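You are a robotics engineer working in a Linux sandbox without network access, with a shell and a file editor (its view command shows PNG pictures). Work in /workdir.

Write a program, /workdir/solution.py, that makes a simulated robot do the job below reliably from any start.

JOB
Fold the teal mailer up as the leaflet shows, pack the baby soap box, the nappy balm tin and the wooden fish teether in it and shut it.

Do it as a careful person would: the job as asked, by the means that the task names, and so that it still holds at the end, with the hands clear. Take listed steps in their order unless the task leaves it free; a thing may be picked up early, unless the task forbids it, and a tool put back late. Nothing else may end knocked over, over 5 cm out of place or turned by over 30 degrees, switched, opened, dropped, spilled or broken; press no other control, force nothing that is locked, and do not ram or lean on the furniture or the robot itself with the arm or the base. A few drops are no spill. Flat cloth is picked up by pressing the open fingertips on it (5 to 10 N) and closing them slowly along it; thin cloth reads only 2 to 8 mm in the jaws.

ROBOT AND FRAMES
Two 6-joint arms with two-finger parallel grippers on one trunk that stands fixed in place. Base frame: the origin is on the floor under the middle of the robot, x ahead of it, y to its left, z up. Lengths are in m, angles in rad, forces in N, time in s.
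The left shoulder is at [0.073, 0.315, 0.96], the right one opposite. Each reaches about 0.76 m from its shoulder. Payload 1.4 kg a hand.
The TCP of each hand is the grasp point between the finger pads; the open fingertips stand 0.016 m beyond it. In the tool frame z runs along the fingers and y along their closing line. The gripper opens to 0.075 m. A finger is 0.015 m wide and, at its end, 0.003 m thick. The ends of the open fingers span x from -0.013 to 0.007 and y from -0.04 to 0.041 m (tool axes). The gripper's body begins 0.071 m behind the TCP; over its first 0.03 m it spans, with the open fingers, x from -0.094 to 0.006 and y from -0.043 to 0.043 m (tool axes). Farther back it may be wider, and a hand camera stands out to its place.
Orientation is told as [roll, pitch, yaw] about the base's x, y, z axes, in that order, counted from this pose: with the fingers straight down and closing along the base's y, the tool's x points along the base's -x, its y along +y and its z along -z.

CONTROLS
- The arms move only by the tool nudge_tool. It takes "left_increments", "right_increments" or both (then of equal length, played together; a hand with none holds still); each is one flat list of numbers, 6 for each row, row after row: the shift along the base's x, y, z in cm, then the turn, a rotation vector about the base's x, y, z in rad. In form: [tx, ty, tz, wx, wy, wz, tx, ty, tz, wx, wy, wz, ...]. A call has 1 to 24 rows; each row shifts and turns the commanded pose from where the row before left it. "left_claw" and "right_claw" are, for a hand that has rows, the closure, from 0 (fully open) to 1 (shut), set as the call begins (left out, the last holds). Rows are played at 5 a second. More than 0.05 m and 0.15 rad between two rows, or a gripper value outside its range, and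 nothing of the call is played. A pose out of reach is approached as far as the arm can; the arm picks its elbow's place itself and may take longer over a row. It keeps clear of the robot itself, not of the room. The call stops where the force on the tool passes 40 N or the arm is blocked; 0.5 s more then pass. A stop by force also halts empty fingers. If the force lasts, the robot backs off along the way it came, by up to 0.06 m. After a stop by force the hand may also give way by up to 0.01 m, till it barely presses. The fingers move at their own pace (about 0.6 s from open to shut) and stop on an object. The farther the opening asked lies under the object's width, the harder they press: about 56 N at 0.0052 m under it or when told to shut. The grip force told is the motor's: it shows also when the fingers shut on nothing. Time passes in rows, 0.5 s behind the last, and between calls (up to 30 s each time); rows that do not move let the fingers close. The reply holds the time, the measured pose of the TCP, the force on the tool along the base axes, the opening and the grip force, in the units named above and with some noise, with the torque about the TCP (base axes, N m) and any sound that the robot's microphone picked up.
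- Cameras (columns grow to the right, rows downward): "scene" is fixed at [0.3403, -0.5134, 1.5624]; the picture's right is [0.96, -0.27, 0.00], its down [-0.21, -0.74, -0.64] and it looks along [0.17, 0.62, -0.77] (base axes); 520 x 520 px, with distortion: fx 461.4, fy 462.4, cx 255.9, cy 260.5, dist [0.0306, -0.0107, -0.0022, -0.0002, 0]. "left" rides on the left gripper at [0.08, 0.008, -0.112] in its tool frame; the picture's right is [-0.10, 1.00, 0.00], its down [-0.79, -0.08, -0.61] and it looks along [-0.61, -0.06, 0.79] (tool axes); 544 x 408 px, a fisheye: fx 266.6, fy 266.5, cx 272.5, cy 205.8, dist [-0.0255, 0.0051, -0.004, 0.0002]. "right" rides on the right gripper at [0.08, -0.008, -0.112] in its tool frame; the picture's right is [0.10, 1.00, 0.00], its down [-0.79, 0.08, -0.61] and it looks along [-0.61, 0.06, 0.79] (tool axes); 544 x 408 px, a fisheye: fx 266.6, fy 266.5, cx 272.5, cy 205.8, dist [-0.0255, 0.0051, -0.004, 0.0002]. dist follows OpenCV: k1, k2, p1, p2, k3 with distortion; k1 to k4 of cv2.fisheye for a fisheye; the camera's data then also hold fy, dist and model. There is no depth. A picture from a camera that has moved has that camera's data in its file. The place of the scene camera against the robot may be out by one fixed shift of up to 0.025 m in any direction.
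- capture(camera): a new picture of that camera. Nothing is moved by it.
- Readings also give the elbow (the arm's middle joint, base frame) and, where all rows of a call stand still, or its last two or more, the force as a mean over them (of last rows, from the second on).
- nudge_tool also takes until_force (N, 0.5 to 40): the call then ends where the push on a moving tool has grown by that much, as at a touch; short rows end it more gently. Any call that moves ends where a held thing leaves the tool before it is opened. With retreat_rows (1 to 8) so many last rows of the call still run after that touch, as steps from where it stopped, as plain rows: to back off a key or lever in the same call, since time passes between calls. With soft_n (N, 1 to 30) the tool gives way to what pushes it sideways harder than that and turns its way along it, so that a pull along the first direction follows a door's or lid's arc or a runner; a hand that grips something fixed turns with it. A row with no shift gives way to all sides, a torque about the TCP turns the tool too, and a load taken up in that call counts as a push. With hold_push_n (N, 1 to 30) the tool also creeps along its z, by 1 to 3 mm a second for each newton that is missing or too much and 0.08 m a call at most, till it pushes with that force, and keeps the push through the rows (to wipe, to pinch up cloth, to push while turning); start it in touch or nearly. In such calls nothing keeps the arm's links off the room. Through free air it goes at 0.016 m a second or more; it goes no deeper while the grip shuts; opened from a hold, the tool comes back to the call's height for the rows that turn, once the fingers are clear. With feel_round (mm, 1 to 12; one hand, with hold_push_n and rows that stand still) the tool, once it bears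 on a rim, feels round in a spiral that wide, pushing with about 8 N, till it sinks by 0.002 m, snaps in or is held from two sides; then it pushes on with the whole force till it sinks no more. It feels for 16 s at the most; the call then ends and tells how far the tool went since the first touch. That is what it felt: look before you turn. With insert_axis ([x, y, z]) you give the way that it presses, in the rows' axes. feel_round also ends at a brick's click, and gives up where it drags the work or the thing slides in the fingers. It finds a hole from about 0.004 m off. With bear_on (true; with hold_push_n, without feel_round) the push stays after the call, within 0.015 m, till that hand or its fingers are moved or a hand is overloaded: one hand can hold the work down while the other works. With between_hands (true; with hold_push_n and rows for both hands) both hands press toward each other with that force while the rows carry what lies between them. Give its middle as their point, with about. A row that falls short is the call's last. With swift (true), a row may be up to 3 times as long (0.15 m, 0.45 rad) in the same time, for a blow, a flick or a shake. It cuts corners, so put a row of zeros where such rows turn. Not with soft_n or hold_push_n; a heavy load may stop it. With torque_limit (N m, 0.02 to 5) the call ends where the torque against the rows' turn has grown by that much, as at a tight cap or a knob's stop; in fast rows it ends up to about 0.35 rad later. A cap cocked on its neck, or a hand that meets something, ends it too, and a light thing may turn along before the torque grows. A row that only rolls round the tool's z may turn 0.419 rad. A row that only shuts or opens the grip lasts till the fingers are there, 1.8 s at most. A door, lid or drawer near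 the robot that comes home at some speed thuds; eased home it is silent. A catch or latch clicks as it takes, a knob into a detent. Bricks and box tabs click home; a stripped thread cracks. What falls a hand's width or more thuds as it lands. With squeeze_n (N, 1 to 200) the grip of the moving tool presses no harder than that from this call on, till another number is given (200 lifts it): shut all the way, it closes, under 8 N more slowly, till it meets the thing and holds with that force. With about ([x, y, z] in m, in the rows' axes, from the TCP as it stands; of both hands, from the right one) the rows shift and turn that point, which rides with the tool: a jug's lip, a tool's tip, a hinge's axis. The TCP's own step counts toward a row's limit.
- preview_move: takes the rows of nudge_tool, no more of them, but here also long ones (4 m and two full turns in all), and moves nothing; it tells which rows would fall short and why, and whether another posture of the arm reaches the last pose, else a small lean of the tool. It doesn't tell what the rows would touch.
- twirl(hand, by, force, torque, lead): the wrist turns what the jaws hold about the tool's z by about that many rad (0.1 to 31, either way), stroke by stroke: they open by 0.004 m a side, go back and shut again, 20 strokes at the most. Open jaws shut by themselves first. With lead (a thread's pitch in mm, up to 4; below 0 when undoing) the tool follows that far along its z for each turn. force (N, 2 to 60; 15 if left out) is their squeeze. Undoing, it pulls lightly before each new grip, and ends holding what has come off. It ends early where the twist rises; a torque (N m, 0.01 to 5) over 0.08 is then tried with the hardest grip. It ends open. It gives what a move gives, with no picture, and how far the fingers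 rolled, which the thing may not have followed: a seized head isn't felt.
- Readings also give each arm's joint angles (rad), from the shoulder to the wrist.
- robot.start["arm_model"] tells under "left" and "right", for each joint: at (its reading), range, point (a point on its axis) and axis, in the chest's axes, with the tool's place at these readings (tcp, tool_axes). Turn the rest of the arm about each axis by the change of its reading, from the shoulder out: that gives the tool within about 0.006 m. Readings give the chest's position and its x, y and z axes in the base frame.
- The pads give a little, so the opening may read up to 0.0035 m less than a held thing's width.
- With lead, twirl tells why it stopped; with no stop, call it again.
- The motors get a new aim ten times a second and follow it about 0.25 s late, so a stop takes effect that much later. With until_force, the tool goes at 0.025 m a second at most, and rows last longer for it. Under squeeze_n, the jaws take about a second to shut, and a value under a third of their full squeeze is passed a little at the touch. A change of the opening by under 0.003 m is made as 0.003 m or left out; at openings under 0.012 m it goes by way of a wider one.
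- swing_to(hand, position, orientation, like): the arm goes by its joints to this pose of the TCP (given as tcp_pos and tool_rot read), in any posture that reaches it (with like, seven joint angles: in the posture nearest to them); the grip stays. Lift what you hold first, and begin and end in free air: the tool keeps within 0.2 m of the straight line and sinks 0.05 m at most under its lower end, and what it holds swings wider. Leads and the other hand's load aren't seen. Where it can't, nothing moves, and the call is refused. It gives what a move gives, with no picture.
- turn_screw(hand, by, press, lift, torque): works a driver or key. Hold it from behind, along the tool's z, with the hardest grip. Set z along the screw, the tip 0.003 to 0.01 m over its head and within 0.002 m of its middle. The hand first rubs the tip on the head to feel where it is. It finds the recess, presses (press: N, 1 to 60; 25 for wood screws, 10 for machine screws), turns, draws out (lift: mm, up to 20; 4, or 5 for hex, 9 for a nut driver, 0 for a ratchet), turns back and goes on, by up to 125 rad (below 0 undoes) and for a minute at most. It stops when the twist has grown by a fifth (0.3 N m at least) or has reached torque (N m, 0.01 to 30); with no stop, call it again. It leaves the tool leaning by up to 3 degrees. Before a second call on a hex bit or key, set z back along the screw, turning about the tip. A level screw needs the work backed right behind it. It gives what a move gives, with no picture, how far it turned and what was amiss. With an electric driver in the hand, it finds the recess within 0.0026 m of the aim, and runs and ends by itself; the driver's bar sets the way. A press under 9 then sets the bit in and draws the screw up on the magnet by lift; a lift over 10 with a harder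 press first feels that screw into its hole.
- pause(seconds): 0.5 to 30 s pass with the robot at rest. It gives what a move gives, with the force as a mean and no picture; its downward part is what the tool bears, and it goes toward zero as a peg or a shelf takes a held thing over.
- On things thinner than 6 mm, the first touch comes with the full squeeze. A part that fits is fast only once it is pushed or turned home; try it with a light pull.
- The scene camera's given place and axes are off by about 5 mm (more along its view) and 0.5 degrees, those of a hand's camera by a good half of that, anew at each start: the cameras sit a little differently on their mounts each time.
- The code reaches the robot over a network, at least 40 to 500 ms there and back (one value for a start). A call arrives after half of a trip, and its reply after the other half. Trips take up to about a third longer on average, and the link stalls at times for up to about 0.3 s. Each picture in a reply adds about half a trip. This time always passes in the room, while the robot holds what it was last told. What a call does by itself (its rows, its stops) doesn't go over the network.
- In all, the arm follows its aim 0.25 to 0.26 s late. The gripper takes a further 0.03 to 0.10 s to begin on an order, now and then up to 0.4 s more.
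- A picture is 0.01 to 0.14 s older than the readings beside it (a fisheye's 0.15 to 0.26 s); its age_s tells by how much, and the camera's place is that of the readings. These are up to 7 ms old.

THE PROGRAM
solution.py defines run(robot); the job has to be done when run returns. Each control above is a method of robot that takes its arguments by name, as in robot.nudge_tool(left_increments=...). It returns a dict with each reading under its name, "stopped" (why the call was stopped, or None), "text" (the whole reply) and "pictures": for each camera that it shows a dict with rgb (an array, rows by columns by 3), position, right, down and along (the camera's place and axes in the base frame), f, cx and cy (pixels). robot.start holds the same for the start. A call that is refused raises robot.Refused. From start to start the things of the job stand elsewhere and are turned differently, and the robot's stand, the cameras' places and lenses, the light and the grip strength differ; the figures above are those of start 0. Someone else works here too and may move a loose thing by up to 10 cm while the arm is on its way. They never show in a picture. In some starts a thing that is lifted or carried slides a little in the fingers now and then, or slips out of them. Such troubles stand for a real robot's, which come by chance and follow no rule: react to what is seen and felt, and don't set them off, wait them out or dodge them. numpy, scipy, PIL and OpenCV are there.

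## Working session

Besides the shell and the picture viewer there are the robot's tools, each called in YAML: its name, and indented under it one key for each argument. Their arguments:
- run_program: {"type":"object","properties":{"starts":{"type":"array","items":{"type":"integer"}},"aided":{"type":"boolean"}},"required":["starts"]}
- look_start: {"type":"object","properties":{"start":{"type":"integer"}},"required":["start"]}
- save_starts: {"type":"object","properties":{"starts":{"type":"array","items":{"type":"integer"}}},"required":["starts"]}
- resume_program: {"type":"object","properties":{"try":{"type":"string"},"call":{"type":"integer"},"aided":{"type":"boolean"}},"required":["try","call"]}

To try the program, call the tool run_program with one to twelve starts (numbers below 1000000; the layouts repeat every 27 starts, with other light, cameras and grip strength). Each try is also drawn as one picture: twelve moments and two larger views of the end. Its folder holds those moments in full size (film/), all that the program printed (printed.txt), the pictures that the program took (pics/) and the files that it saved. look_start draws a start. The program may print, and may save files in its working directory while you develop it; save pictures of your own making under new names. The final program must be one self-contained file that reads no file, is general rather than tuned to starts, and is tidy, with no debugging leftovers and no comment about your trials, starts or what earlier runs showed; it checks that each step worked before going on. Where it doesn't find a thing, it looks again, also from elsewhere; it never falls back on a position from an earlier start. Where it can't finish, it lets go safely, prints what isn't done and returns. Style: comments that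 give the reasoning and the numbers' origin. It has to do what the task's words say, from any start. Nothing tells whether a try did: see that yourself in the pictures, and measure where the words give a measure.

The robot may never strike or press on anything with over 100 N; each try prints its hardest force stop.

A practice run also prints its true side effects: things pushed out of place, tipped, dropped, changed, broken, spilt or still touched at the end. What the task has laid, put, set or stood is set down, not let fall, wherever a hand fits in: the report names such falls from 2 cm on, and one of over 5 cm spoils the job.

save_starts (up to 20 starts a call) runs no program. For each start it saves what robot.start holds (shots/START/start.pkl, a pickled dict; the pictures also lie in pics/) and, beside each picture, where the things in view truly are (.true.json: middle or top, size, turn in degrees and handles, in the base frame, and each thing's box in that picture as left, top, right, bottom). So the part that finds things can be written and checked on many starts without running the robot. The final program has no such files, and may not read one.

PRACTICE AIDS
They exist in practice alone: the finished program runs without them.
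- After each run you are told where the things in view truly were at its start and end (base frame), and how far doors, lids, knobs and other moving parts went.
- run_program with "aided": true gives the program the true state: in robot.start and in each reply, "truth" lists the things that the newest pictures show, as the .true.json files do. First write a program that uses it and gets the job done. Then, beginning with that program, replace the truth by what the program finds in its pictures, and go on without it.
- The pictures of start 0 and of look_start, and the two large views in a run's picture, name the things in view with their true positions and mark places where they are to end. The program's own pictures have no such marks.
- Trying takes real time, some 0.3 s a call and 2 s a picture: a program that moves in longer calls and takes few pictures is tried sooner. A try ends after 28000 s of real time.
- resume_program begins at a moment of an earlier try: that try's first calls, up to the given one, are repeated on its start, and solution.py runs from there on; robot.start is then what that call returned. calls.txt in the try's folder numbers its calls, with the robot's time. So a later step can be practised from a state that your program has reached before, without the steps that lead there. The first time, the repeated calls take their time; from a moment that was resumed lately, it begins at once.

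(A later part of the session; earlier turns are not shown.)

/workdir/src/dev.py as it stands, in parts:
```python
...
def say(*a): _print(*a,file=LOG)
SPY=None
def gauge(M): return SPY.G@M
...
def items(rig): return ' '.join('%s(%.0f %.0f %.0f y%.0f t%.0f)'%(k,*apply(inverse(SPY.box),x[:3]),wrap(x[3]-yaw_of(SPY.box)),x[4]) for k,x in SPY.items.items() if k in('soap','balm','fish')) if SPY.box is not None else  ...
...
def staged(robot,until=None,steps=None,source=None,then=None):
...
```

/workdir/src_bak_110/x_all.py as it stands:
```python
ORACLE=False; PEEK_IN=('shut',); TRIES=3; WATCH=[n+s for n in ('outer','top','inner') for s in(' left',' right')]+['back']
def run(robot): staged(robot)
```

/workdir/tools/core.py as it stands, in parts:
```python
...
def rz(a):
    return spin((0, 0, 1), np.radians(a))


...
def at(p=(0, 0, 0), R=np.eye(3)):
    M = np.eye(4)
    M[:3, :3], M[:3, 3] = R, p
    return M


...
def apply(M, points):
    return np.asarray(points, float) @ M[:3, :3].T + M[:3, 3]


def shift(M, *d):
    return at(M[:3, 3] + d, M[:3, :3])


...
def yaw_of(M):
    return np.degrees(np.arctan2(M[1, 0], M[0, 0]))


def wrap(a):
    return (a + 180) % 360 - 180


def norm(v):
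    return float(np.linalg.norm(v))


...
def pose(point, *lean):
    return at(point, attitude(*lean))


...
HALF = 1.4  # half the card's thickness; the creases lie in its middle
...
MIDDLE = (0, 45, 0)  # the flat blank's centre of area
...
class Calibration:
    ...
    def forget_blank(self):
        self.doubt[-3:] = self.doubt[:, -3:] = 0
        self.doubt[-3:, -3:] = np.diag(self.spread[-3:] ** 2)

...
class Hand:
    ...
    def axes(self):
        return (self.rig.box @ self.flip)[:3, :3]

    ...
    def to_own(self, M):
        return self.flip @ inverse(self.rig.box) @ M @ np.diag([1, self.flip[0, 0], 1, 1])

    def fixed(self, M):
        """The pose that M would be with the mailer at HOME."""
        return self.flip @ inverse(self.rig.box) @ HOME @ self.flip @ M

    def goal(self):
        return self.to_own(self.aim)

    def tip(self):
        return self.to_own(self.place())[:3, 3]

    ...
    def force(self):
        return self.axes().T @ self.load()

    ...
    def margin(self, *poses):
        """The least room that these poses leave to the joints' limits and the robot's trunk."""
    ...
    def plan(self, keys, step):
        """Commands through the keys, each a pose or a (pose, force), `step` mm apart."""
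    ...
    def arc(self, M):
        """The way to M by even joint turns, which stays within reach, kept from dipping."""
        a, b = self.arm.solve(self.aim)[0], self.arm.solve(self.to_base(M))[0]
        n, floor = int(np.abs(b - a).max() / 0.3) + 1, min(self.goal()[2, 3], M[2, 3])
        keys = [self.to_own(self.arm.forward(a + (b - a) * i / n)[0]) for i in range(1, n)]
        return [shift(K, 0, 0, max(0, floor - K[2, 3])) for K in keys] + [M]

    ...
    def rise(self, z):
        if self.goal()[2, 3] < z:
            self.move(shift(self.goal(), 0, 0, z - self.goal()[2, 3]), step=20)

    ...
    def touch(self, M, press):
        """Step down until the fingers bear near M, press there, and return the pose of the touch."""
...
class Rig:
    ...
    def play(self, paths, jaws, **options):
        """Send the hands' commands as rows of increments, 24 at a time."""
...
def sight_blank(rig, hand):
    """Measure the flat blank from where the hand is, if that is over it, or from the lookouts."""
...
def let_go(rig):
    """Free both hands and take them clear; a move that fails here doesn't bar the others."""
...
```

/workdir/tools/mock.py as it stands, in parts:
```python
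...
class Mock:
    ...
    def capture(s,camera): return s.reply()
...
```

```bash
cd /workdir && cat src/p4_hand.py && cat src/dev.py
```

```text
# ------------------------------------------------------------------------------------ moving

FREE = np.zeros(3)
ROW = (30, 0.125)  # mm and rad in one row, safely under the robot's limits
HOME = on_table(400, 0, -90)  # where both arms reach all of the mailer
REST = pose((330, -40, 200), -90, 5)  # beside it, out of the other arm's way


class Hand:
    """One hand. Poses are its fingertips', in the mailer's frame, mirrored for the left hand."""

    def __init__(self, rig, name):
        self.rig, self.name, self.side = rig, name, ' ' + name
        self.arm = Arm(rig.robot.start, name)
        self.flip = np.diag([1.0 if name == 'right' else -1.0, 1, 1, 1])
        self.sag = np.zeros(3)  # how far the arm comes to rest from its command
        self.jaws = 75          # the opening last asked for
        self.restart()

    def restart(self):
        """Take the measured pose as the command, as the robot does after a stop."""
        self.command, self.aim, self.push = self.read(), self.place(), FREE

    def read(self):
        reply = self.rig.reply
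        R = Rotation.from_euler('xyz', reply[self.name + '_tool_rot']).as_matrix()
        return at(1000 * np.array(reply[self.name + '_tcp_pos']), R @ np.diag([-1.0, 1, -1]))

    def joints(self):
        return self.arm.solve(self.read() @ TIP)[0]

    def load(self):
        reply = self.rig.reply
        return np.array(reply.get(self.name + '_mean force', reply[self.name + '_wrist_force']))

    def place(self):
        """Where the fingertips truly are, in the base frame."""
        q, load = self.joints(), self.load()
        load = load * np.clip(norm(load) / 3 - 1, 0, 1)  # the first 3 N are joint friction
        return self.arm.truly(q + FLEX * (self.arm.levers(q) @ load))

    def axes(self):
        return (self.rig.box @ self.flip)[:3, :3]

    def to_base(self, M):
        return self.rig.box @ self.flip @ M @ np.diag([1, self.flip[0, 0], 1, 1])

    def to_own(self, M):
        return self.flip @ inverse(self.rig.box) @ M @ np.diag([1, self.flip[0, 0], 1, 1])

    def fixed(self, M):
        """The pose that M would be with the mailer at HOME."""
        return self.flip @ inverse(self.rig.box) @ HOME @ self.flip @ M

    def goal(self):
        return self.to_own(self.aim)

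    def tip(self):
        return self.to_own(self.place())[:3, 3]

    def lag(self):
        return norm(self.goal()[:3, 3] - self.tip())

    def force(self):
        return self.axes().T @ self.load()

    def opening(self):
        return 1000 * self.rig.reply[self.name + '_opening']

    def margin(self, *poses):
        """The least room that these poses leave to the joints' limits and the robot's trunk."""
        room = []
        for M in map(self.to_base, poses):
            corners = apply(M, [(78, 0, -128), (-46, 0, -206), (-92, 0, -96)])
            trunk = np.maximum(corners[:, 0] - 190, corners[:, 2] - 920).min()
            room += [self.arm.solve(inverse(self.arm.stand()) @ M)[1], trunk / 125]
        return min(room)

    def order(self, M, push):
        """The command that brings the fingertips to M (base frame) while they push with `push`.

        At the end of its reach, the hand leans towards the shoulder as far as it has to.
        """
        x, y, _ = M[:3, 3] - self.arm.points[0]
        across = np.array([y, -x, 0]) / np.hypot(x, y)
        for lean in np.radians(range(0, 15)):
            leant = about(M[:3, 3], spin(across, lean)) @ M
            true = self.arm.solve(inverse(self.arm.stand()) @ leant)[0]
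            q = true - self.arm.misreading(true - self.arm.misreading(true))
            q += (1 / STIFFNESS + FLEX) * (self.arm.levers(q) @ push)
            q[-1] = np.clip(q[-1], *self.arm.limits[-1] + (0.03, -0.03))
            command = shift(self.arm.forward(q)[0], *-self.sag)
            miss = norm((self.arm.stand() @ self.arm.forward(true)[0] - M)[:3, 3])
            if self.arm.solve(command)[1] > 0.01 and miss < 10:
                return command @ inverse(TIP)
        raise Failed('a pose is out of the reach of the %s arm' % self.name)

    def plan(self, keys, step):
        """Commands through the keys, each a pose or a (pose, force), `step` mm apart."""
        rows = []
        for key in keys:
            M, push = key if isinstance(key, tuple) else (key, FREE)
            M, push, A = self.to_base(M), self.axes() @ push, self.aim
            n = int(np.ceil(max(1, norm((M - A)[:3, 3]) / step, norm(push - self.push) / 5,
                                norm(turn_between(A, M)) / min(0.12, 0.012 * step))))
            rows += [self.order(blend(A, M, t), self.push + t * (push - self.push))
                     for t in np.arange(1, n + 1) / n]
            self.aim, self.push = M, push
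        return rows

    def move(self, *keys, step=10, jaws=None, **options):
        self.rig.play({self: self.plan(keys, step)}, {self: jaws}, **options)

    def travel(self, *keys, jaws=None):
        """A quick move through free air, which also shows how far the arm sags."""
        self.move(*keys, step=35, jaws=jaws)
        self.sag = self.sag + 0.3 * ((self.read() - self.command)[:3, 3] - self.sag)

    def arc(self, M):
        """The way to M by even joint turns, which stays within reach, kept from dipping."""
        a, b = self.arm.solve(self.aim)[0], self.arm.solve(self.to_base(M))[0]
        n, floor = int(np.abs(b - a).max() / 0.3) + 1, min(self.goal()[2, 3], M[2, 3])
        keys = [self.to_own(self.arm.forward(a + (b - a) * i / n)[0]) for i in range(1, n)]
        return [shift(K, 0, 0, max(0, floor - K[2, 3])) for K in keys] + [M]

    def fly(self, M, jaws=None):
        self.travel(*self.arc(M), jaws=jaws)

    def rise(self, z):
        if self.goal()[2, 3] < z:
            self.move(shift(self.goal(), 0, 0, z - self.goal()[2, 3]), step=20)

    def lower(self, z):
        """Go straight down to the height z in short steps; stay where something bears the hand."""
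        while self.goal()[2, 3] > z + 0.1:
            self.move(shift(self.goal(), 0, 0, -min(11, self.goal()[2, 3] - z)))
            if self.force()[2] > 8:
                return self.relax()

    def rest(self):
        if norm((self.goal() - self.fixed(REST))[:3, 3]) > 20:
            self.rise(130)
            self.fly(self.fixed(REST))

    def grip(self, jaws, **options):
        self.rig.play({self: [self.command]}, {self: jaws}, **options)

    def holds_card(self):
        return self.jaws == 0 and 1.2 < self.opening() < 5

    def pinch(self, what):
        self.grip(0)
        if not self.holds_card():
            raise Failed('the %s hand missed the %s' % (self.name, what))

    def relax(self):
        """Stop pushing, and stay where the fingertips are."""
        self.aim, self.push = self.place(), FREE
        self.move(self.goal())

    def withdraw(self, jaws, distance):
        if self.push.any():
            self.relax()
        self.grip(jaws)
        self.move(backed(self.goal(), distance), step=12)

    def press_on(self, M, press):
        """Hold the card down with shut fingertips."""
        self.rise(M[2, 3] + 30)
        self.fly(shift(M, 0, 0, 30), jaws=0)
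        self.touch(M, press)

    def touch(self, M, press):
        """Step down until the fingers bear near M, press there, and return the pose of the touch."""
        self.move(shift(M, 0, 0, 5))
        idle = min(2, self.force()[2])
        for z in np.arange(2, -14, -2.5):
            self.move(shift(M, 0, 0, z))
            if self.force()[2] > max(7, idle + 6):  # clear of the joints' friction
                break
        M = at(self.tip(), M[:3, :3])
        self.aim, self.push = self.to_base(M), -self.load()
        self.move((M, (0, 0, -press)))
        return M

    def follow(self, M, push, most=14):
        """Go to M against a crease, and return the push that should make up for the lag."""
        self.move((M, push), step=8)
        lag = M[:3, 3] - self.tip()
        levers = self.arm.levers(self.joints()) @ self.axes()
        give = 1000 * levers.T @ (levers * (1 / STIFFNESS + FLEX)[:, None])
        push = push + 0.8 * np.linalg.solve(give + np.eye(3), lag)
        return push * min(1, most / (norm(push) + 1e-9))

    def parts(self, own_camera):
        """The arm as convex parts in the base frame, for masking it in pictures."""
        M, parts = self.place(), hand_parts(self.opening())
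        if own_camera:
            return [apply(M, part) for part in parts]
        parts.append(block((-20, 98), (-22, 22), (-108, -150)))
        cube, joints = block(*[(-42, 42)] * 3), self.arm.forward(self.joints())[1]
        return ([apply(M, part) for part in parts]
                + [np.vstack([a + cube, b + cube]) for a, b in zip(joints[1:], joints[2:])])


class Rig:
    """The robot's two hands and cameras, and what is known of the mailer."""

    def __init__(self, robot):
        self.robot, self.reply = robot, robot.start
        self.box, self.angles = HOME, {}
        self.left, self.right = self.hands = Hand(self, 'left'), Hand(self, 'right')
        self.soap, self.tin, self.fish = self.things = things_to_pack()
        self.calibration = Calibration(self.hands)
        self.carried, self.heard = None, ''

    def other(self, hand):
        return self.left if hand is self.right else self.right

    def call(self, control, **arguments):
        try:
            self.reply = getattr(self.robot, control)(**arguments)
        except self.robot.Refused as refusal:
            raise Failed('the robot refused a move: %s' % refusal)
        self.heard += ' '.join(re.findall(r'heard: (.*)', self.reply['text']))

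    def play(self, paths, jaws, **options):
        """Send the hands' commands as rows of increments, 24 at a time."""
        paths = {hand: list(path) for hand, path in paths.items()}
        while any(paths.values()):
            arguments, sent = {}, {}
            for hand, path in paths.items():
                sent[hand] = rows = [hand.command]
                while path and len(rows) <= 24:
                    A, B = rows[-1], path[0]
                    size = max(norm((B - A)[:3, 3]) / ROW[0], norm(turn_between(A, B)) / ROW[1])
                    rows.append(path.pop(0) if size <= 1 else blend(A, B, 1 / np.ceil(size)))
            for hand, rows in sent.items():
                rows += rows[-1:] * (max(map(len, sent.values())) - len(rows))
                arguments[hand.name + '_increments'] = [
                    float(x) for A, B in zip(rows, rows[1:])
                    for x in np.r_[(B - A)[:3, 3] / 10, turn_between(A, B)]]
                if jaws.get(hand) is not None:
                    hand.jaws = jaws[hand]
                    arguments[hand.name + '_claw'] = float(1 - np.clip(hand.jaws, 0, 75) / 75)
            before = {hand: hand.read() for hand in self.hands}
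            self.call('nudge_tool', **arguments, **options)
            for hand, rows in self.unplayed(sent, before).items():
                paths[hand] = rows + paths.get(hand, [])

    def unplayed(self, sent, before):
        """Note what the last call has made of the commands, and return the rows still to play."""
        text, stopped = self.reply['text'], self.reply['stopped']
        # Card sliding out of the fingers does no harm, but it makes each arm stay where it is. A
        # hand that was only pressing then springs back a little, and has to take up its push again.
        slip = re.search(r'stopped in row (\d+).*held thing left', text)
        if slip and not self.carried:
            left = {}
            for hand in self.hands:
                if hand in sent:
                    left[hand], hand.command = sent[hand][int(slip[1]):], hand.read()
                else:
                    left[hand] = [blend(before[hand], hand.command, t) for t in (0.5, 0.8, 1)]
                    hand.command = before[hand]
            return left
        if stopped:
            for hand in self.hands:
                hand.restart()
            raise Failed('a move was stopped (%s)' % stopped)
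        # A row that falls short ends the call, and only that hand's command changes.
        shorts = re.findall(r'(left|right) hand out of reach.*?row (\d+).*?([\d.]+) m and ([\d.]+) rad', text)
        last = min([int(short[1]) for short in shorts] + [max(map(len, sent.values())) - 1])
        for hand, rows in sent.items():
            hand.command = rows[last]
        for name, _, metres, rad in shorts:
            hand = getattr(self, name)
            hand.command = hand.read()
            if float(metres) > 0.012 or float(rad) > 0.15:
                hand.restart()
                raise Failed('a pose is out of the reach of the %s arm' % name)
        return {hand: rows[last + 1:] for hand, rows in sent.items()}

    def view(self, hand):
        """A picture from this hand at rest, its camera placed by the arm's calibration."""
        self.call('pause', seconds=0.5)  # the picture is up to 0.26 s older than the readings
        picture = self.robot.capture(camera=hand.name)['pictures'][hand.name]
        axes = Rotation.from_matrix(np.c_[picture['right'], picture['down'], picture['along']])
        hand.mount = inverse(hand.read() @ TIP) @ at(1000 * np.array(picture['position']),
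                                                     axes.as_matrix())
        view = View(picture, hand.place() @ hand.mount @ hand.arm.camera())
        for other in self.hands:
            for part in other.parts(other is hand):
                view.hide(part)
        return view


# ---- development only
import pickle, os, sys, traceback, time
np.set_printoptions(suppress=True, precision=2, linewidth=200)
TRUE={'front wall':'front','back wall':'back','lid':'lid','tuck flap':'tuck'}
for _s in ('right','left'):
    for _k,_v in (('front ear','front ear'),('back ear','back ear'),('outer wall','outer'),('wall top','top'),('inner wall','inner'),('lid wing','wing')): TRUE[_s+' '+_k]=_v+' '+_s
def short(n): return ''.join(w[0] for w in n.split()) if ' ' in n else n[:5]
class Spy:
    def __init__(s,robot):
        s.robot=robot; s.start=robot.start; s.Refused=robot.Refused; s.n=0; s.log=[]; s.ang={}; s.seen={}; s.box=None; s.tilt=0; s.items={}; s.last=robot.start; s.note(robot.start)
    def note(s,r):
        ang={}; piv={}; B=None
        for t in r.get('truth') or []:
            n=t['name'][12:]
            if t['name']=='teal mailer': B=on_table(*(1000*np.array(t['centre'][:2])),t['yaw']); s.tilt=t['tilt']
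            elif n in TRUE and t['name'].startswith('teal'): ang[TRUE[n]]=t['now']; piv[TRUE[n]]=1000*np.array(t['pivot'])
            elif 'yaw' in t and 'centre' in t: s.items[t['name'].split()[1]]=np.r_[1000*np.array(t['centre']),t['yaw'],t['tilt']]
        if B is not None and s.tilt<2:
            ks=[k for k in ('front','back','outer left','outer right') if k in piv]
            if len(ks)>2:
                A=np.array([[0,0]]+[PANELS[k][1][:2] for k in ks]); C=np.array([B[:2,3]]+[piv[k][:2] for k in ks]); y=np.degrees(np.angle((((C-C.mean(0))@[1,1j])*((A-A.mean(0))@[1,1j]).conj()).sum()))
                B=on_table(*(C.mean(0)-rz(y)[:2,:2]@A.mean(0)),y)
        if B is not None: s.box=B
        s.ang.update(ang); s.seen=ang
    def __getattr__(s,f):
        def call(**a):
            r=getattr(s.robot,f)(**a); s.n+=1; s.note(r)
            if f=='capture': s.log.append(dict(n=s.n,cam=a['camera'],pic=r['pictures'][a['camera']],r={k:v for k,v in s.last.items() if k not in('pictures','truth')},box=s.box,tilt=s.tilt,ang=dict(s.ang),seen=dict(s.seen),items=dict(s.items),tag=''))
            elif f!='preview_move':
                s.last=r; extra=[l for l in r['text'].split('\n') if not l.startswith(('time_s','left_','right_','chest','left joints','right joints','stops so far'))]
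                if extra: say('   !',s.n,' | '.join(extra)[:200])
            return r
        return call
_view=Rig.view
def _logged(s,hand):
    v=_view(s,hand); s.robot.log[-1].update(pose=v.pose,clear=np.packbits(v.clear),q=hand.joints(),mount=hand.mount,errors=hand.arm.errors.copy(),place=hand.place(),guess=(s.box,dict(s.angles)),tag=[f.name for f in traceback.extract_stack() if f.name not in('_logged','view','look','measure','_measure')][-1]); return v
Rig.view=_logged
def dump(spy):
    for l in spy.log:
        if not isinstance(l['pic']['rgb'],bytes): l['pic']=dict(l['pic'],rgb=cv2.imencode('.png',l['pic']['rgb'])[1].tobytes())
    pickle.dump(dict(start={k:v for k,v in spy.start.items() if k not in('pictures',)},log=spy.log),open('log.pkl','wb'))
# ---- staged runner with checkpoints
LOG=open('log.txt','w',buffering=1)
def say(*a): _print(*a,file=LOG)
SPY=None
def gauge(M): return SPY.G@M
def rel(A,B):
    d=inverse(A)@B; return '(%.0f %.0f %.1f)'%(d[0,3],d[1,3],yaw_of(d))
def wrapf(owner,name,after):
    f=getattr(owner,name) if not isinstance(owner,dict) else owner[name]
    def g(*a,**k):
        r=f(*a,**k); after(r,*a,**k); return r
    g.__name__=name
    if isinstance(owner,dict): owner[name]=g
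    else: setattr(owner,name,g)
def _sight(r,c,h,v):
    if SPY.box is not None and c.blank is not None:
        if SPY.stage=='calibrate': SPY.G=c.blank@inverse(SPY.box)
        say('#%d sight'%SPY.n,h.name,r,'surprise %.0f'%c.surprise,'err',rel(gauge(SPY.box),c.blank),'mid',apply(c.blank,MIDDLE)[:2].round(),'yaw %.1f'%yaw_of(c.blank))
wrapf(Calibration,'sight',_sight)
def _seek(r,t,v,near,radius):
    x=SPY.items.get(t.name.split()[1]); say("#%d seek"%SPY.n,t.name.split()[1],radius,'%.2f'%r[0],r[1][:2,3].round(),'err',rel(gauge(on_table(x[0],x[1],x[3])),r[1]) if x is not None else '?')
wrapf(Thing,'seek',_seek)
wrapf(Hand,'touch',lambda r,h,M,n: say('#%d touch'%SPY.n,h.name,r[:3,3].round(1),'F',h.force().round()))
wrapf(globals(),'pick',lambda r,g,t,l: say('#%d picked'%SPY.n,t.name,r and round(r.opening(),1)))
def items(rig): return ' '.join('%s(%.0f %.0f %.0f y%.0f t%.0f)'%(k,*apply(inverse(SPY.box),x[:3]),wrap(x[3]-yaw_of(SPY.box)),x[4]) for k,x in SPY.items.items() if k in('soap','balm','fish')) if SPY.box is not None else ''
wrapf(globals(),'release',lambda r,g: say('#%d released'%SPY.n,items(g)))
ORACLE=False; PEEK=False
def state(names=None):
    S=SPY; return ' '.join('%s=%d%s'%(short(k),round(v),'' if k in S.seen else '?') for k,v in S.ang.items() if abs(v)>2 and (names is None or k in names))
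_look=look
def look(rig,hand,spreads,*a,**k):
    S=SPY; who=traceback.extract_stack()[-2].name
    try: fit=_look(rig,hand,spreads,*a,**k)
    except Failed as e:
        say('#%d look FAILED'%S.n,who,e,state()); raise
    l=S.log[-1]; l['spreads']=spreads; l['G']=S.G; l['slide']=k.get('slide',8)
    if S.box is not None:
        S.capture(camera='scene'); S.log.pop(); l.update(box=S.box,ang=dict(S.ang),seen={**l['seen'],**S.seen},tilt=S.tilt)
        say('#%d look'%l['n'],who,hand.name,'%d/%d'%(fit.matched.sum(),len(fit.matched)),'err',rel(gauge(S.box),rig.box),'moved',rel(l['guess'][0],rig.box),' '.join('%s %d/%d%s'%(short(h),round(rig.angles[h]),round(S.ang.get(h,0)),'' if h in l['seen'] else '?') for h in spreads),'| off:',' '.join('%s %d/%d'%(short(h),rig.angles.get(h,0),v) for h,v in S.ang.items() if h not in spreads and abs(rig.angles.get(h,0)-v)>6),'tilt %d'%S.tilt if S.tilt>1 else '')
        if ORACLE: rig.box=gauge(S.box); rig.angles.update(S.ang)
    else: say('#%d look'%l['n'],who,hand.name,'%d/%d'%(fit.matched.sum(),len(fit.matched)),'moved',rel(l['guess'][0],rig.box),' '.join('%s %d'%(short(h),round(rig.angles[h])) for h in spreads))
    return fit
def _good(r,f,share):
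    if traceback.extract_stack()[-3].name=='lift_front':
        M=f.error@f.box; say('#%d tipped'%SPY.n,'%d/%d'%(f.matched.sum(),len(f.matched)),'tilt %.0f/%.0f'%(np.degrees(np.arccos(M[2,2])),SPY.tilt),M[:3,3].round(),gauge(SPY.box)[:2,3].round() if SPY.box is not None else '',state())
wrapf(Fit,'good',_good)
_play=Rig.play; STATES=[]
KEY=lambda r: np.r_[r['time_s']/2000,r['left_tcp_pos'],r['right_tcp_pos'],r['left_tool_rot'],r['right_tool_rot'],r['left_opening'],r['right_opening']]
def snapshot(rig,stage):
    spy=SPY; state=dict(rig={k:v for k,v in rig.__dict__.items() if k not in('robot','reply','left','right','hands','calibration','things','carried','soap','fish','tin')},hands=[dict({k:v for k,v in h.__dict__.items() if k!='rig'},arm=h.arm.__dict__) for h in rig.hands],cal={k:v for k,v in rig.calibration.__dict__.items() if k!='hands'},things=[t.__dict__ for t in rig.things])
    return (stage,state,spy.G,spy.n,spy.ang,spy.items,spy.box)
def _played(s,paths,jaws,**o):
    try: _play(s,paths,jaws,**o); STATES.append((KEY(s.reply),pickle.dumps(snapshot(s,SPY.stage))))
    finally:
        if SPY.stage.startswith(PEEK_IN) or TRACE:
            f=[f for f in traceback.extract_stack() if f.name not in('_played','move','grip','travel','fly','follow','rise','pinch','withdraw','g','rest')][-1]
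            if f.name not in('touch','press_on','look') and SPY.stage not in('calibrate','slide_blank'):
                x=''
                if SPY.stage.startswith(PEEK_IN) and SPY.box is not None:
                    SPY.capture(camera='scene'); SPY.log[-1]['tag']='%s:%d'%(f.name,f.lineno); x=(items(s) if SPY.stage.startswith('pack') else state(WATCH if 'side' in SPY.stage or 'ears' in SPY.stage else ['lid','tuck','wing left','wing right']))+' box'+rel(s.box,gauge(SPY.box))+(' tilt %d'%SPY.tilt if SPY.tilt>1 else '')
                say('  #%d %s:%d'%(SPY.n,f.name,f.lineno),*['%s %s lag %s F %s op %.1f'%(h.name[0],h.tip().round().astype(int),(h.goal()[:3,3]-h.tip()).round().astype(int),h.force().round().astype(int),h.opening()) for h in paths],x)
Rig.play=_played
PEEK_IN=(); TRACE=True; WATCH=None
nm=lambda s: '_'.join([s[1].__name__,*map(str,s[2:])])
_print=print
def print(*a): _print(*a); say('PRINT',*a)
def staged(robot,until=None,steps=None,source=None,then=None):
    global SPY
    SPY=spy=Spy(robot); spy.G=np.eye(4); first=0; r=robot.start; D='/workdir/v/st2/'; os.makedirs(D,exist_ok=True); t0=time.time()
    key=lambda r: np.r_[r['time_s']/2000,r['left_tcp_pos'],r['right_tcp_pos'],r['left_tool_rot'],r['right_tool_rot']]
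    if r['time_s']>0:
        d,f=min((norm(np.array([float(x) for x in f[:-4].split('_')])-key(r)),f) for f in os.listdir(D)); say('resume',d)
        blob=open(D+f,'rb').read()
        if source: d,blob=min((norm(k-KEY(r)),b) for k,b in pickle.load(open('/workdir/runs/%s/states.pkl'%source,'rb'))); say('exact',d)
        stage,state,spy.G,spy.n,ang,spy.items,box=pickle.loads(blob); spy.ang={**ang,**spy.ang}; spy.box=box if spy.box is None else spy.box
        rig=Rig.__new__(Rig); make=lambda c,d: (lambda o: (o.__dict__.update(d),o)[1])(c.__new__(c))
        rig.__dict__.update(state['rig']); rig.robot=spy; rig.reply=r; rig.carried=None; rig.left,rig.right=rig.hands=tuple(make(Hand,dict({'jaws':0,**h},rig=rig,arm=make(Arm,h['arm']))) for h in state['hands'])
        rig.calibration=make(Calibration,dict(state['cal'],hands=rig.hands)); rig.soap,rig.tin,rig.fish=rig.things=things_to_pack()
        for a,b in zip(rig.things,state['things']): a.pose,a.packed=b['pose'],b['packed']
        if d>.01:
            _print('resume mismatch',d)
            for h in rig.hands: h.restart()
            rig.box=gauge(spy.box); rig.angles.update(spy.ang)
        first=[nm(s) for s in STEPS].index(then or stage) if then or not steps else 0
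    else: rig=Rig(spy)
    try:
        for step in [('',f) for f in steps or []]+(STEPS[first:] if then or not steps else []):
            spy.stage=nm(step)
            if step[0] and (step is not STEPS[first] or steps):
                rig.call('pause',seconds=.5)
                pickle.dump(snapshot(rig,nm(step)),open(D+'_'.join('%.4f'%x for x in key(rig.reply))+'.pkl','wb'))
            say('==== %s at call %d, t=%.0f, real %.0f'%(nm(step),spy.n,rig.reply['time_s'],time.time()-t0))
            if nm(step)==until: break
            attempt(rig,step[1],*[getattr(rig,n) for n in step[2:]],tries=TRIES)
        print('ok',spy.n)
    except Exception as e:
        say(traceback.format_exc()); print('FAILED in',spy.stage,spy.n,repr(e)[:150])
        for c in ('scene','left','right'): spy.capture(camera=c)
    dump(spy); pickle.dump(STATES,open('states.pkl','wb'))
TRIES=3
def _seen(r,rig,hand): say('#%d see_lid'%SPY.n,rig.angles['lid'],'true %.0f'%SPY.ang.get('lid',0))
wrapf(globals(),'see_lid',_seen)
```

```bash
cd /workdir && sed -n 19,110p runs/129_start49/log.txt | cut -c1-150
```

```text
==== slide_blank at call 56, t=102, real 50
#60 seek soap 290 1.08 [576. 442.] err (-2 -1 0.4)
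#60 seek balm 290 0.29 [620. 596.] err (-102 -240 171.4)
#60 seek fish 290 0.75 [572. 449.] err (-574 -643 -146.6)
#64 seek balm 290 0.36 [ 513. -423.] err (16 779 171.4)
#64 seek fish 290 1.11 [ 527. -415.] err (1 4 -0.6)
#68 seek balm 290 1.32 [520. 357.] err (0 -1 171.4)
#71 sight right True surprise 8 err (-0 0 0.0) mid [508.  85.] yaw 54.6
#77 touch left [155.8  62.5   5.4] F [1. 2. 8.]
#83 touch right [-12.4 135.4   7.3] F [-1.  0.  5.]
#88 sight right True surprise 5 err (1 -1 -0.1) mid [505.  72.] yaw 44.5
#94 touch left [143.3  58.3   5.1] F [ 2. -1. 10.]
#100 touch right [ -2.1 131.9   7.4] F [-2.  4.  8.]
#105 sight right True surprise 5 err (-0 -0 0.2) mid [499.  61.] yaw 34.8
#111 touch left [132.2  53.6   6.1] F [0. 2. 8.]
#117 touch right [ 13.7 122.7   4.4] F [-2.  2.  8.]
#122 sight right True surprise 3 err (0 1 -0.0) mid [488.  54.] yaw 27.1
#127 touch left [126.4  42.2   5.5] F [-0.  3.  7.]
#133 touch right [ 18.2 114.3   6.7] F [ 2. -3.  8.]
#138 sight right True surprise 3 err (0 -1 -0.3) mid [486.  44.] yaw 20.1
#144 touch left [115.7  40.3   5.6] F [-1.  0.  8.]
#150 touch right [ 29.  113.6   7. ] F [ 1. -3.  5.]
#155 sight right True surprise 3 err (-0 -0 -0.5) mid [484.  36.] yaw 12.9
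#161 touch left [107.6  40.6   6.7] F [ 1. -1.  4.]
#167 touch right [ 38.5 110.    5. ] F [-0.  2. 10.]
#172 sight right True surprise 2 err (-1 0 -0.2) mid [474.  29.] yaw 5.4
#178 touch left [101.   30.5   6.2] F [ 0. -2.  7.]
#183 touch right [ 43.2 101.8   6.8] F [-2.  2.  8.]
#188 sight right True surprise 2 err (-0 0 -0.3) mid [473.  24.] yaw -1.5
#194 touch left [95.6 29.1  6.8] F [0. 2. 8.]
#200 touch right [ 49.6 101.    7. ] F [ 0. -3.  3.]
#205 sight right True surprise 3 err (-1 0 -0.0) mid [468.  17.] yaw -8.7
#211 touch left [89.3 23.8  6.3] F [1. 3. 8.]
#217 touch right [56.1 95.8  6.3] F [-1.  2.  8.]
#222 sight right True surprise 2 err (-0 -1 -0.3) mid [464.  12.] yaw -16.9
#228 touch left [82.3 20.2  6.4] F [-0.  2.  5.]
#234 touch right [61.1 90.1  6.3] F [-1.  1.  6.]
#239 sight right True surprise 3 err (-0 -0 -0.2) mid [459.   9.] yaw -23.7
#245 touch left [79.7 16.1  6.4] F [ 1. -2.  6.]
#251 touch right [64.6 82.8  5.3] F [ 1. -1.  4.]
#256 sight right True surprise 2 err (-1 -1 -0.2) mid [456.   6.] yaw -31.4
#262 touch left [77.4 10.7  5.5] F [ 0. -1.  6.]
#268 touch right [66.5 82.2  6.5] F [ 0. -2.  4.]
#273 sight right True surprise 3 err (0 -1 -0.4) mid [458.   4.] yaw -40.0
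#279 touch left [75.5 12.4  5.2] F [ 0.  0. 10.]
#285 touch right [67.5 85.2  6.9] F [ 2. -3.  3.]
#290 sight right True surprise 2 err (-0 -1 0.0) mid [461.   2.] yaw -48.3
#296 touch left [72.7 18.6  6.2] F [0. 1. 7.]
#302 touch right [72.2 84.1  4.8] F [-1.  1.  4.]
#307 sight right True surprise 3 err (-0 -1 0.1) mid [460.   1.] yaw -55.2
#313 touch left [73.6 21.2  6. ] F [ 1.  0. 11.]
#319 touch right [72.9 82.   6.2] F [-2.  5.  3.]
#324 sight right True surprise 1 err (1 -1 -0.3) mid [462.  -2.] yaw -63.1
#330 touch left [72.9 29.6  5.9] F [ 0.  0. 10.]
#336 touch right [79.2 75.   5.5] F [ 1. -1.  3.]
PRINT slide_blank: the mailer could not be slid into place; trying again
#350 sight right True surprise 4 err (-0 -2 -0.1) mid [460.  -1.] yaw -68.8
#356 touch left [74.5 33.5  6.3] F [ 1. -2.  6.]
#362 touch right [77.5 69.4  6.1] F [ 0. -1.  4.]
#366 sight right True surprise 4 err (0 -0 -0.3) mid [460.  -2.] yaw -74.4
#373 touch left [75.1 36.2  6.2] F [0. 2. 6.]
#379 touch right [80.8 63.3  5.1] F [-0.  3.  5.]
#383 sight right True surprise 3 err (1 -0 -0.3) mid [451.  -1.] yaw -80.0
#389 touch left [77.2 31.7  6.5] F [ 0. -1.  8.]
#395 touch right [80.4 49.4  5.3] F [ 1. -1.  4.]
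#399 sight right True surprise 1 err (1 -1 -0.5) mid [452.  -0.] yaw -82.6
#406 touch left [78.5 35.4  6.4] F [ 2. -5.  7.]
#412 touch right [79.7 49.7  5.8] F [-2.  2.  4.]
#416 sight right True surprise 1 err (1 -0 -0.5) mid [452.  -1.] yaw -83.7
#423 touch left [77.2 36.5  6.6] F [-0.  2.  7.]
#429 touch right [80.3 48.6  4.9] F [ 0. -1.  5.]
#433 sight right True surprise 1 err (1 -0 -0.4) mid [452.  -1.] yaw -84.6
#440 touch left [78.2 40.   7.3] F [ 2. -5.  4.]
#446 touch right [79.7 47.2  5.2] F [ 1. -2.  6.]
#450 sight right True surprise 1 err (0 -1 -0.4) mid [453.  -0.] yaw -85.8
#457 touch left [77.5 40.9  7.3] F [-0.  4.  6.]
#463 touch right [80.1 49.7  5.9] F [-2.  3.  5.]
#467 sight right True surprise 0 err (1 -1 -0.3) mid [453.  -0.] yaw -87.1
==== lift_wing at call 468, t=688, real 404
#471 look lift_wing right 243/251 err (1 -1 -0.2) moved (0 -0 0.1) wr 1/0? | off:  
#480 touch left [-14.8 169.6   9.9] F [ 1. -0. 21.]
  #481 lift_wing:1327 r [151 167  41] lag [-1  5 -1] F [ 1 -7  0] op 0.0 
#488 touch right [148.7 176.9   5.6] F [-1.  6.  2.]
  #489 lift_wing:1329 r [145 177   4] lag [-6 -5  1] F [4 4 2] op 0.0 
  #490 lift_wing:1331 r [145 173   2] lag [ 0 -1  3] F [ 9 -3  1] op 0.0 
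  #491 lift_wing:1332 r [109 168  39] lag [23  4  2] F [0 5 0] op 0.0 
  #492 lift_wing:1333 r [141 174  69] lag [ 1 -2  1] F [ 0 -1 -2] op 0.0 
  #493 lift_wing:1335 r [154 174  36] lag [-1 -2 -1] F [ 0  3 -1] op 0.0 
#501 touch right [149.3 172.3   3.4] F [1. 5. 1.]
  #502 lift_wing:1337 r [146 176   5] lag [-10  -4  -1] F [7 3 4] op 0.0 
  #503 lift_wing:1338 r [ 89 171  39] lag [-1  1  0] F [1 1 0] op 0.0 
  #504 lift_wing:1339 r [152 174  43] lag [-3 -2  0] F [ 1  5 -1] op 0.0 
```

```bash
cd /workdir && for f in runs/12[0-9]_start*/log.txt runs/11[0-9]_start*/log.txt; do awk '/==== slide_blank/{p=1} /==== lift_wing/{p=0} p && /sight/{printf "%s ", $NF}' $f | awk -v f=$f 'NF>1{print substr(f,6,12), $0}'; done
```

```text
121_start31/ -97.5 -97.5 -92.6 
121_start33/ -160.4 -160.4 -141.3 -119.0 -102.5 -96.3 -91.9 
121_start34/ -83.9 -83.9 -87.8 -89.2 
121_start35/ -56.6 -56.6 -80.8 -85.8 -86.9 -87.4 
121_start36/ -91.5 -91.5 -90.9 
121_start37/ -132.9 -132.9 -110.8 -98.5 -92.4 
121_start38/ -51.4 -51.4 -75.4 -83.8 -87.2 
121_start39/ -90.2 -90.2 -90.5 -90.5 
122_start40/ -56.5 -56.5 -72.7 -79.9 -81.9 -84.4 -85.3 -86.4 -87.4 
122_start41/ -73.3 -73.4 -72.8 -83.3 -86.0 -87.7 
122_start42/ -104.1 -104.1 -96.1 -92.6 
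122_start43/ -76.8 -76.8 -84.3 -87.8 
122_start44/ -80.8 -80.8 -85.4 -87.2 
122_start45/ 81.4 56.3 32.2 11.1 -7.7 -27.1 -49.5 -74.9 -84.6 -88.6 
122_start46/ -105.0 -105.0 -97.2 -95.5 -94.8 -94.6 -94.2 -93.8 -93.5 -93.3 -92.9 
122_start47/ -79.5 -79.5 -86.4 -87.3 
129_start45/ 81.3 54.9 36.8 13.6 -5.4 -24.3 -47.2 -72.4 -84.3 -88.1 
129_start48/ -92.7 -91.2 -93.1 -91.4 
129_start49/ 54.6 44.5 34.8 27.1 20.1 12.9 5.4 -1.5 -8.7 -16.9 -23.7 -31.4 -40.0 -48.3 -55.2 -63.1 -68.8 -74.4 -80.0 -82.6 -83.7 -84.6 -85.8 -87.1 
129_start50/ -104.0 -104.0 -104.3 -96.4 -91.7 
129_start51/ -87.1 -87.1 -87.1 -89.7 -90.4 
129_start52/ -116.6 -116.6 -98.3 -93.9 -92.3 
129_start53/ 138.9 138.9 154.8 165.9 174.9 -176.4 -167.9 -160.0 -151.0 -141.4 -127.4 -115.5 -104.9 -97.7 -95.0 -92.1 
111_start1/l -108.9 -108.9 -96.4 -91.9 
111_start15/ -104.0 -104.0 -95.4 -92.4 
111_start18/ 81.2 54.1 33.3 15.8 5.3 -5.1 -16.9 -34.5 -57.9 -79.9 -85.9 -87.9 
111_start21/ -92.8 -92.8 -94.2 -91.8 
111_start26/ 138.9 138.9 159.7 -175.5 -159.6 -159.7 -134.4 -107.4 -94.9 -92.8 
111_start3/l -33.1 -33.1 -56.6 -76.3 -85.6 -89.2 
118_start27/ -73.0 -73.1 -84.8 -86.8 -87.4 
118_start28/ -108.8 -108.8 -97.4 -93.3 -92.7 
118_start29/ -77.0 -77.0 -88.0 
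118_start30/ -33.2 -33.2 -43.2 -52.8 -64.3 -72.2 -77.4 -82.2 -85.0 -86.3 -87.3 
118_start31/ -97.6 -97.6 -93.1 -91.7 
118_start32/ -97.2 -97.2 -90.9 -90.7 
```

```bash
cd /workdir && cat src/x_t.py src/x_all.py; cat build.py; sed -n 66,76p runs/129_start49/calls.txt | cut -c1-150; cat src/p0_head.py | sed -n 1,116p
```

```text
ORACLE=True; TRACE=False
def test(rig):
    h=rig.left; S=SPY
    def see(t): S.capture(camera='scene'); say(t,h.tip().round(),h.force().round(),state(['back','lid','front','back ear left']),rel(rig.box,gauge(S.box)))
    see('start')
    def B(a): return pose(apply(panel('back',a),(85,54+46,-4)),-90,0,60)
    h.fly(pose((190,40,80),-90,5,45),jaws=0); h.move(pose((190,110,45),-90,0,60),pose((150,110,45),-90,0,60),pose((85,100,40),-90,0,60),step=15); see('behind')
    for a in (93,105,120):
        h.move(*[B(x) for x in np.linspace(70,a,5)],step=6); see('push %d'%a)
        h.move(*[B(x) for x in np.linspace(a,65,5)],step=6); see('rest')
    h.move(*[B(x) for x in np.linspace(70,120,5)],step=6); rig.call('pause',seconds=15); see('held 15 s')
    h.move(*[B(x) for x in np.linspace(a,65,5)],step=6); see('rest'); rig.call('pause',seconds=20); see('20 s later')
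def run(robot): staged(robot,steps=[test])
ORACLE=False; PEEK_IN=("roll",); TRIES=5; WATCH=[n+s for n in ('outer','top','inner') for s in(' left',' right')]+['back']
def run(robot): staged(robot)
import sys,glob,os
d=os.path.dirname(os.path.abspath(__file__))
s=''.join(open(f).read() for f in sorted(glob.glob(d+'/src/p*.py'))).rstrip()+'\n'
open(d+'/tools/core.py','w').write(s)
if len(sys.argv)>1 and sys.argv[1]!='core': s+='\n\n'+open(d+'/src/dev.py').read()+'\n'+open(d+'/src/'+sys.argv[1]+'.py').read()
if sys.argv[1:]!=['core']: open(d+'/solution.py','w').write(s)
compile(s,'solution.py','exec'); print(len(s.split('\n')),'lines')
66 113.0 s pause
67 113.2 s capture
68 114.8 s nudge_tool
69 118.0 s nudge_tool
70 119.2 s pause
71 119.3 s capture
72 123.5 s nudge_tool
73 125.0 s nudge_tool
74 125.9 s nudge_tool
75 126.8 s nudge_tool
76 127.7 s nudge_tool
"""Fold the teal mailer, pack the soap box, the balm tin and the fish teether, and shut it.

Lengths are in mm, angles in degrees (joints in rad) and forces in N. The mailer's frame has its
origin on the table under the middle of the floor panel, u to the right, v towards the lid, z up.
Every move is written for the right hand; the left hand plays its mirror image.

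The arms read several degrees off and give way by some mm a newton. So they are first calibrated on
the flat blank, the mailer is measured again before each fold, and a push is commanded as a place
plus the force wanted there.
"""
import re
from contextlib import suppress

import cv2
import numpy as np
from scipy.spatial.transform import Rotation

TABLE = 740.0  # usual table height; what is left over goes into the arms' calibration


class Failed(Exception):
    """A step did not have the effect that it should."""


# ---------------------------------------------------------------------------------- geometry

def spin(axis, rad):
    x, y, z = axis
    c, s = np.cos(rad), np.sin(rad)
    k = 1 - c
    return np.array([[c + x * x * k, x * y * k - z * s, x * z * k + y * s],
                     [y * x * k + z * s, c + y * y * k, y * z * k - x * s],
                     [z * x * k - y * s, z * y * k + x * s, c + z * z * k]])


def rx(a):
    return spin((1, 0, 0), np.radians(a))


def ry(a):
    return spin((0, 1, 0), np.radians(a))


def rz(a):
    return spin((0, 0, 1), np.radians(a))


def from_vector(w):
    return Rotation.from_rotvec(np.array(w, float)).as_matrix()


def turn_between(A, B):
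    """Rotation vector that takes the pose A to the pose B."""
    return Rotation.from_matrix(B[:3, :3] @ A[:3, :3].T).as_rotvec()


def at(p=(0, 0, 0), R=np.eye(3)):
    M = np.eye(4)
    M[:3, :3], M[:3, 3] = R, p
    return M


def about(p, R):
    """The turn R about the point p."""
    return at(p - R @ np.array(p, float), R)


def inverse(M):
    return at(-M[:3, :3].T @ M[:3, 3], M[:3, :3].T)


def apply(M, points):
    return np.asarray(points, float) @ M[:3, :3].T + M[:3, 3]


def shift(M, *d):
    return at(M[:3, 3] + d, M[:3, :3])


def backed(M, d):
    """The hand's pose M drawn back along its fingers."""
    return M @ at((0, 0, -d))


def blend(A, B, t):
    return at(A[:3, 3] + t * (B - A)[:3, 3], from_vector(t * turn_between(A, B)) @ A[:3, :3])


def on_table(x, y, yaw):
    return at((x, y, TABLE), rz(yaw))


def yaw_of(M):
    return np.degrees(np.arctan2(M[1, 0], M[0, 0]))


def wrap(a):
    return (a + 180) % 360 - 180


def norm(v):
    return float(np.linalg.norm(v))


def attitude(camera, back=0, side=0):
    """Fingers down and the hand's camera towards the azimuth `camera` (-90 is the robot's side).

    `back` leans the hand's body towards its camera, `side` a quarter turn to the left of that.
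    """
    return rz(camera) @ rx(-side) @ ry(back) @ np.diag([1.0, -1.0, -1.0])


def pose(point, *lean):
    return at(point, attitude(*lean))
```

```bash
cd /workdir && cat > src/x_t.py <<'EOF'
ORACLE=False; TRACE=False
def pp(hand, blank, turn, moves, trail=20, trail2=8, r=80, base=0):
    shares, arm = np.linspace(-0.5, 0.5, 6), r * hand.axes()[:, 0]
    points = [hand.to_own(at(apply(blank, MIDDLE) + (t + 0.5) * moves + rz(turn * t) @ arm))[:3, 3] for t in shares]
    azimuths = -90 + hand.flip[0, 0] * turn * shares
    u, v, _ = (points[-1] - points[0]) / norm(points[-1] - points[0])
    return max(([pose((*p[:2], 2 * HALF), azimuth, base + back - trail * v, side + trail2 * u)
                 for p, azimuth in zip(points, azimuths)]
                for back, side in ((4, 4), (14, 4), (14, 18), (28, 18), (28, 35))),
               key=lambda path: min(0.12, hand.margin(path[0], path[-1], shift(path[-1], 0, 0, 50))))
def drag2(rig, turn, moves, press=7, lead=4, step=6, jaws=0, **k):
    paths = {hand: pp(hand, rig.calibration.blank, turn, moves, **k) for hand in rig.hands}
    for hand in rig.hands: hand.rise(75)
    rig.play({hand: hand.plan(hand.arc(shift(path[0], 0, 0, 45)), 35) for hand, path in paths.items()}, dict.fromkeys(rig.hands, jaws))
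    for hand, path in paths.items():
        level = hand.touch(path[0], press)[2, 3] - path[0][2, 3]
        path = [shift(M, 0, 0, level) for M in path]
        ways = np.gradient([M[:3, 3] for M in path], axis=0)
        paths[hand] = [(M, lead * way / norm(way) - (0, 0, press)) for M, way in zip(path, ways)]
        say('   ',hand.name,'lean',np.degrees(np.arcsin(path[0][2,:2])).round())
    y0=yaw_of(SPY.box)
    for i in (0,2,4):
        rig.play({hand: hand.plan(keys[i:i+2], step) for hand, keys in paths.items()}, {})
        SPY.capture(camera='scene'); SPY.log.pop()
        say('     turned %.1f'%wrap(yaw_of(SPY.box)-y0),*['%s lag %s F %s'%(h.name[0],(h.goal()[:3,3]-h.tip()).round(),h.force().round()) for h in rig.hands])
    rig.play({hand: hand.plan([(keys[-1][0], (0, 0, -3)), shift(keys[-1][0], 0, 0, 40)], 6) for hand, keys in paths.items()}, {})
    rig.play({hand: hand.plan(hand.arc(hand.fixed(pose((140, -30, 150), -90, 5))), 30) for hand in rig.hands}, {})
def test(rig):
    for k in [{},dict(press=14,lead=8),dict(press=3,lead=2),dict(trail=0,trail2=0),dict(trail=35),dict(step=15),dict(lead=9),dict(trail=-15)]:
        blank = sight_blank(rig, rig.right); y0=yaw_of(blank)
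        moves = apply(rig.box, MIDDLE) - apply(blank, MIDDLE); moves=moves*.3
        say('TRY',k)
        try: drag2(rig,-52 if y0>-50 else 52,moves,**k)
        except Failed as e: say('failed',e); let_go(rig)
        rig.calibration.blank = gauge(SPY.box); rig.calibration.forget_blank()
def run(robot): staged(robot,steps=[test],source='129_start49')
EOF
python3 build.py x_t; sed -n 64,73p runs/129_start49/calls.txt; head -3 runs/129_start49/calls.txt
```

```text
2178 lines
64 109.8 s nudge_tool
65 111.8 s nudge_tool
66 113.0 s pause
67 113.2 s capture
68 114.8 s nudge_tool
69 118.0 s nudge_tool
70 119.2 s pause
71 119.3 s capture
72 123.5 s nudge_tool
73 125.0 s nudge_tool
1 2.5 s nudge_tool
2 6.8 s nudge_tool
3 9.9 s nudge_tool
```

resume_program:
  try: "129_start49"
  call: 69
  aided: true

```text
start 49: the program ran to its end; ended at 342 s after 177 calls; force stops 0; side effects: none; picture: runs/130_start49/film.png
truly, at the start (base frame, m): teal mailer middle [0.54, 0.063, 0.741], turned 55.0 degrees; baby soap box middle [0.569, 0.444, 0.749], turned -104.0 degrees; teal mailer inside top [0.536, 0.065, 0.743], turned 55.0 degrees; nappy balm tin middle [0.513, 0.359, 0.749], turned -179.0 degrees; wooden fish teether middle [0.523, -0.408, 0.749], turned -141.0 degrees; teal mailer left lid wing middle [0.34, 0.064, 0.741], turned to 0.0 degrees (shut 90.0, open 0.0); teal mailer left back ear middle [0.402, 0.008, 0.741], turned to 0.0 degrees (shut 90.0, open 0.0); teal mailer left inner wall middle [0.427, -0.098, 0.741], turned to 0.0 degrees (shut 90.0, open 0.0); teal mailer left wall top middle [0.445, -0.072, 0.741], turned to 0.0 degrees (shut 90.0, open 0.0); teal mailer left outer wall middle [0.464, -0.046, 0.741], turned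 to -0.0 degrees (shut 90.0, open 0.0); teal mailer lid middle [0.405, 0.157, 0.741], turned to -0.0 degrees (shut 90.0, open 0.0); teal mailer back wall middle [0.471, 0.11, 0.741], turned to -0.0 degrees (shut 90.0, open 0.0); teal mailer tuck flap middle [0.341, 0.201, 0.741], turned to -0.0 degrees (shut 90.0, open 0.0); teal mailer left front ear middle [0.536, -0.085, 0.741], turned to -0.0 degrees (shut 90.0, open 0.0); teal mailer front wall middle [0.607, 0.015, 0.741], turned to 0.0 degrees (shut 90.0, open 0.0); teal mailer right lid wing middle [0.469, 0.25, 0.741], turned to 0.0 degrees (shut 90.0, open 0.0)
truly, at the end (base frame, m): teal mailer middle [0.416, -0.013, 0.742], turned 0.0 degrees; baby soap box middle [0.569, 0.444, 0.749], turned -104.0 degrees; teal mailer inside top [0.416, -0.009, 0.743], turned 0.0 degrees; nappy balm tin middle [0.513, 0.359, 0.749], turned -179.0 degrees; wooden fish teether middle [0.523, -0.408, 0.749], turned -141.0 degrees; teal mailer lid middle [0.417, 0.151, 0.742], turned to 0.0 degrees (shut 90.0, open 0.0); teal mailer left lid wing middle [0.303, 0.152, 0.742], turned to 0.7 degrees (shut 90.0, open 0.0); teal mailer front wall middle [0.416, -0.096, 0.742], turned to 0.3 degrees (shut 90.0, open 0.0); teal mailer back wall middle [0.416, 0.07, 0.742], turned to -0.0 degrees (shut 90.0, open 0.0); teal mailer left front ear middle [0.292, -0.094, 0.742], turned to 0.1 degrees (shut 90.0, open 0.0); teal mailer tuck flap middle [0.417, 0.229, 0.742], turned to 0.0 degrees (shut 90.0, open 0.0); teal mailer left back ear middle [0.293, 0.069, 0.742], turned to 0.2 degrees (shut 90.0, open 0.0); teal mailer left outer wall middle [0.284, -0.013, 0.742], turned to -0.0 degrees (shut 90.0, open 0.0); teal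 mailer right lid wing middle [0.53, 0.152, 0.742], turned to 0.4 degrees (shut 90.0, open 0.0); teal mailer left wall top middle [0.251, -0.012, 0.742], turned to -0.0 degrees (shut 90.0, open 0.0); teal mailer right front ear middle [0.539, -0.095, 0.742], turned to 0.4 degrees (shut 90.0, open 0.0)
truly, parts that move: teal mailer left lid wing turns from 90 (shut) to 0 (open) degrees: 0 at the start, 0 to 0.7 on the way, 0.7 at the end; teal mailer left back ear turns from 90 (shut) to 0 (open) degrees: 0 at the start, 0 to 0.2 on the way, 0.2 at the end; teal mailer left inner wall turns from 90 (shut) to 0 (open) degrees: 0 at the start, 0 to 0 on the way, -0 at the end; teal mailer left wall top turns from 90 (shut) to 0 (open) degrees: 0 at the start, 0 to 0 on the way, -0 at the end; teal mailer left outer wall turns from 90 (shut) to 0 (open) degrees: -0 at the start, -0 to 0.6 on the way, -0 at the end; teal mailer lid turns from 90 (shut) to 0 (open) degrees: -0 at the start, -0 to 0.1 on the way, 0 at the end; teal mailer back wall turns from 90 (shut) to 0 (open) degrees: -0 at the start, -0.1 to -0 on the way, -0 at the end; teal mailer tuck flap turns from 90 (shut) to 0 (open) degrees: -0 at the start, -0 to -0 on the way, 0 at the end
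ok 246
```

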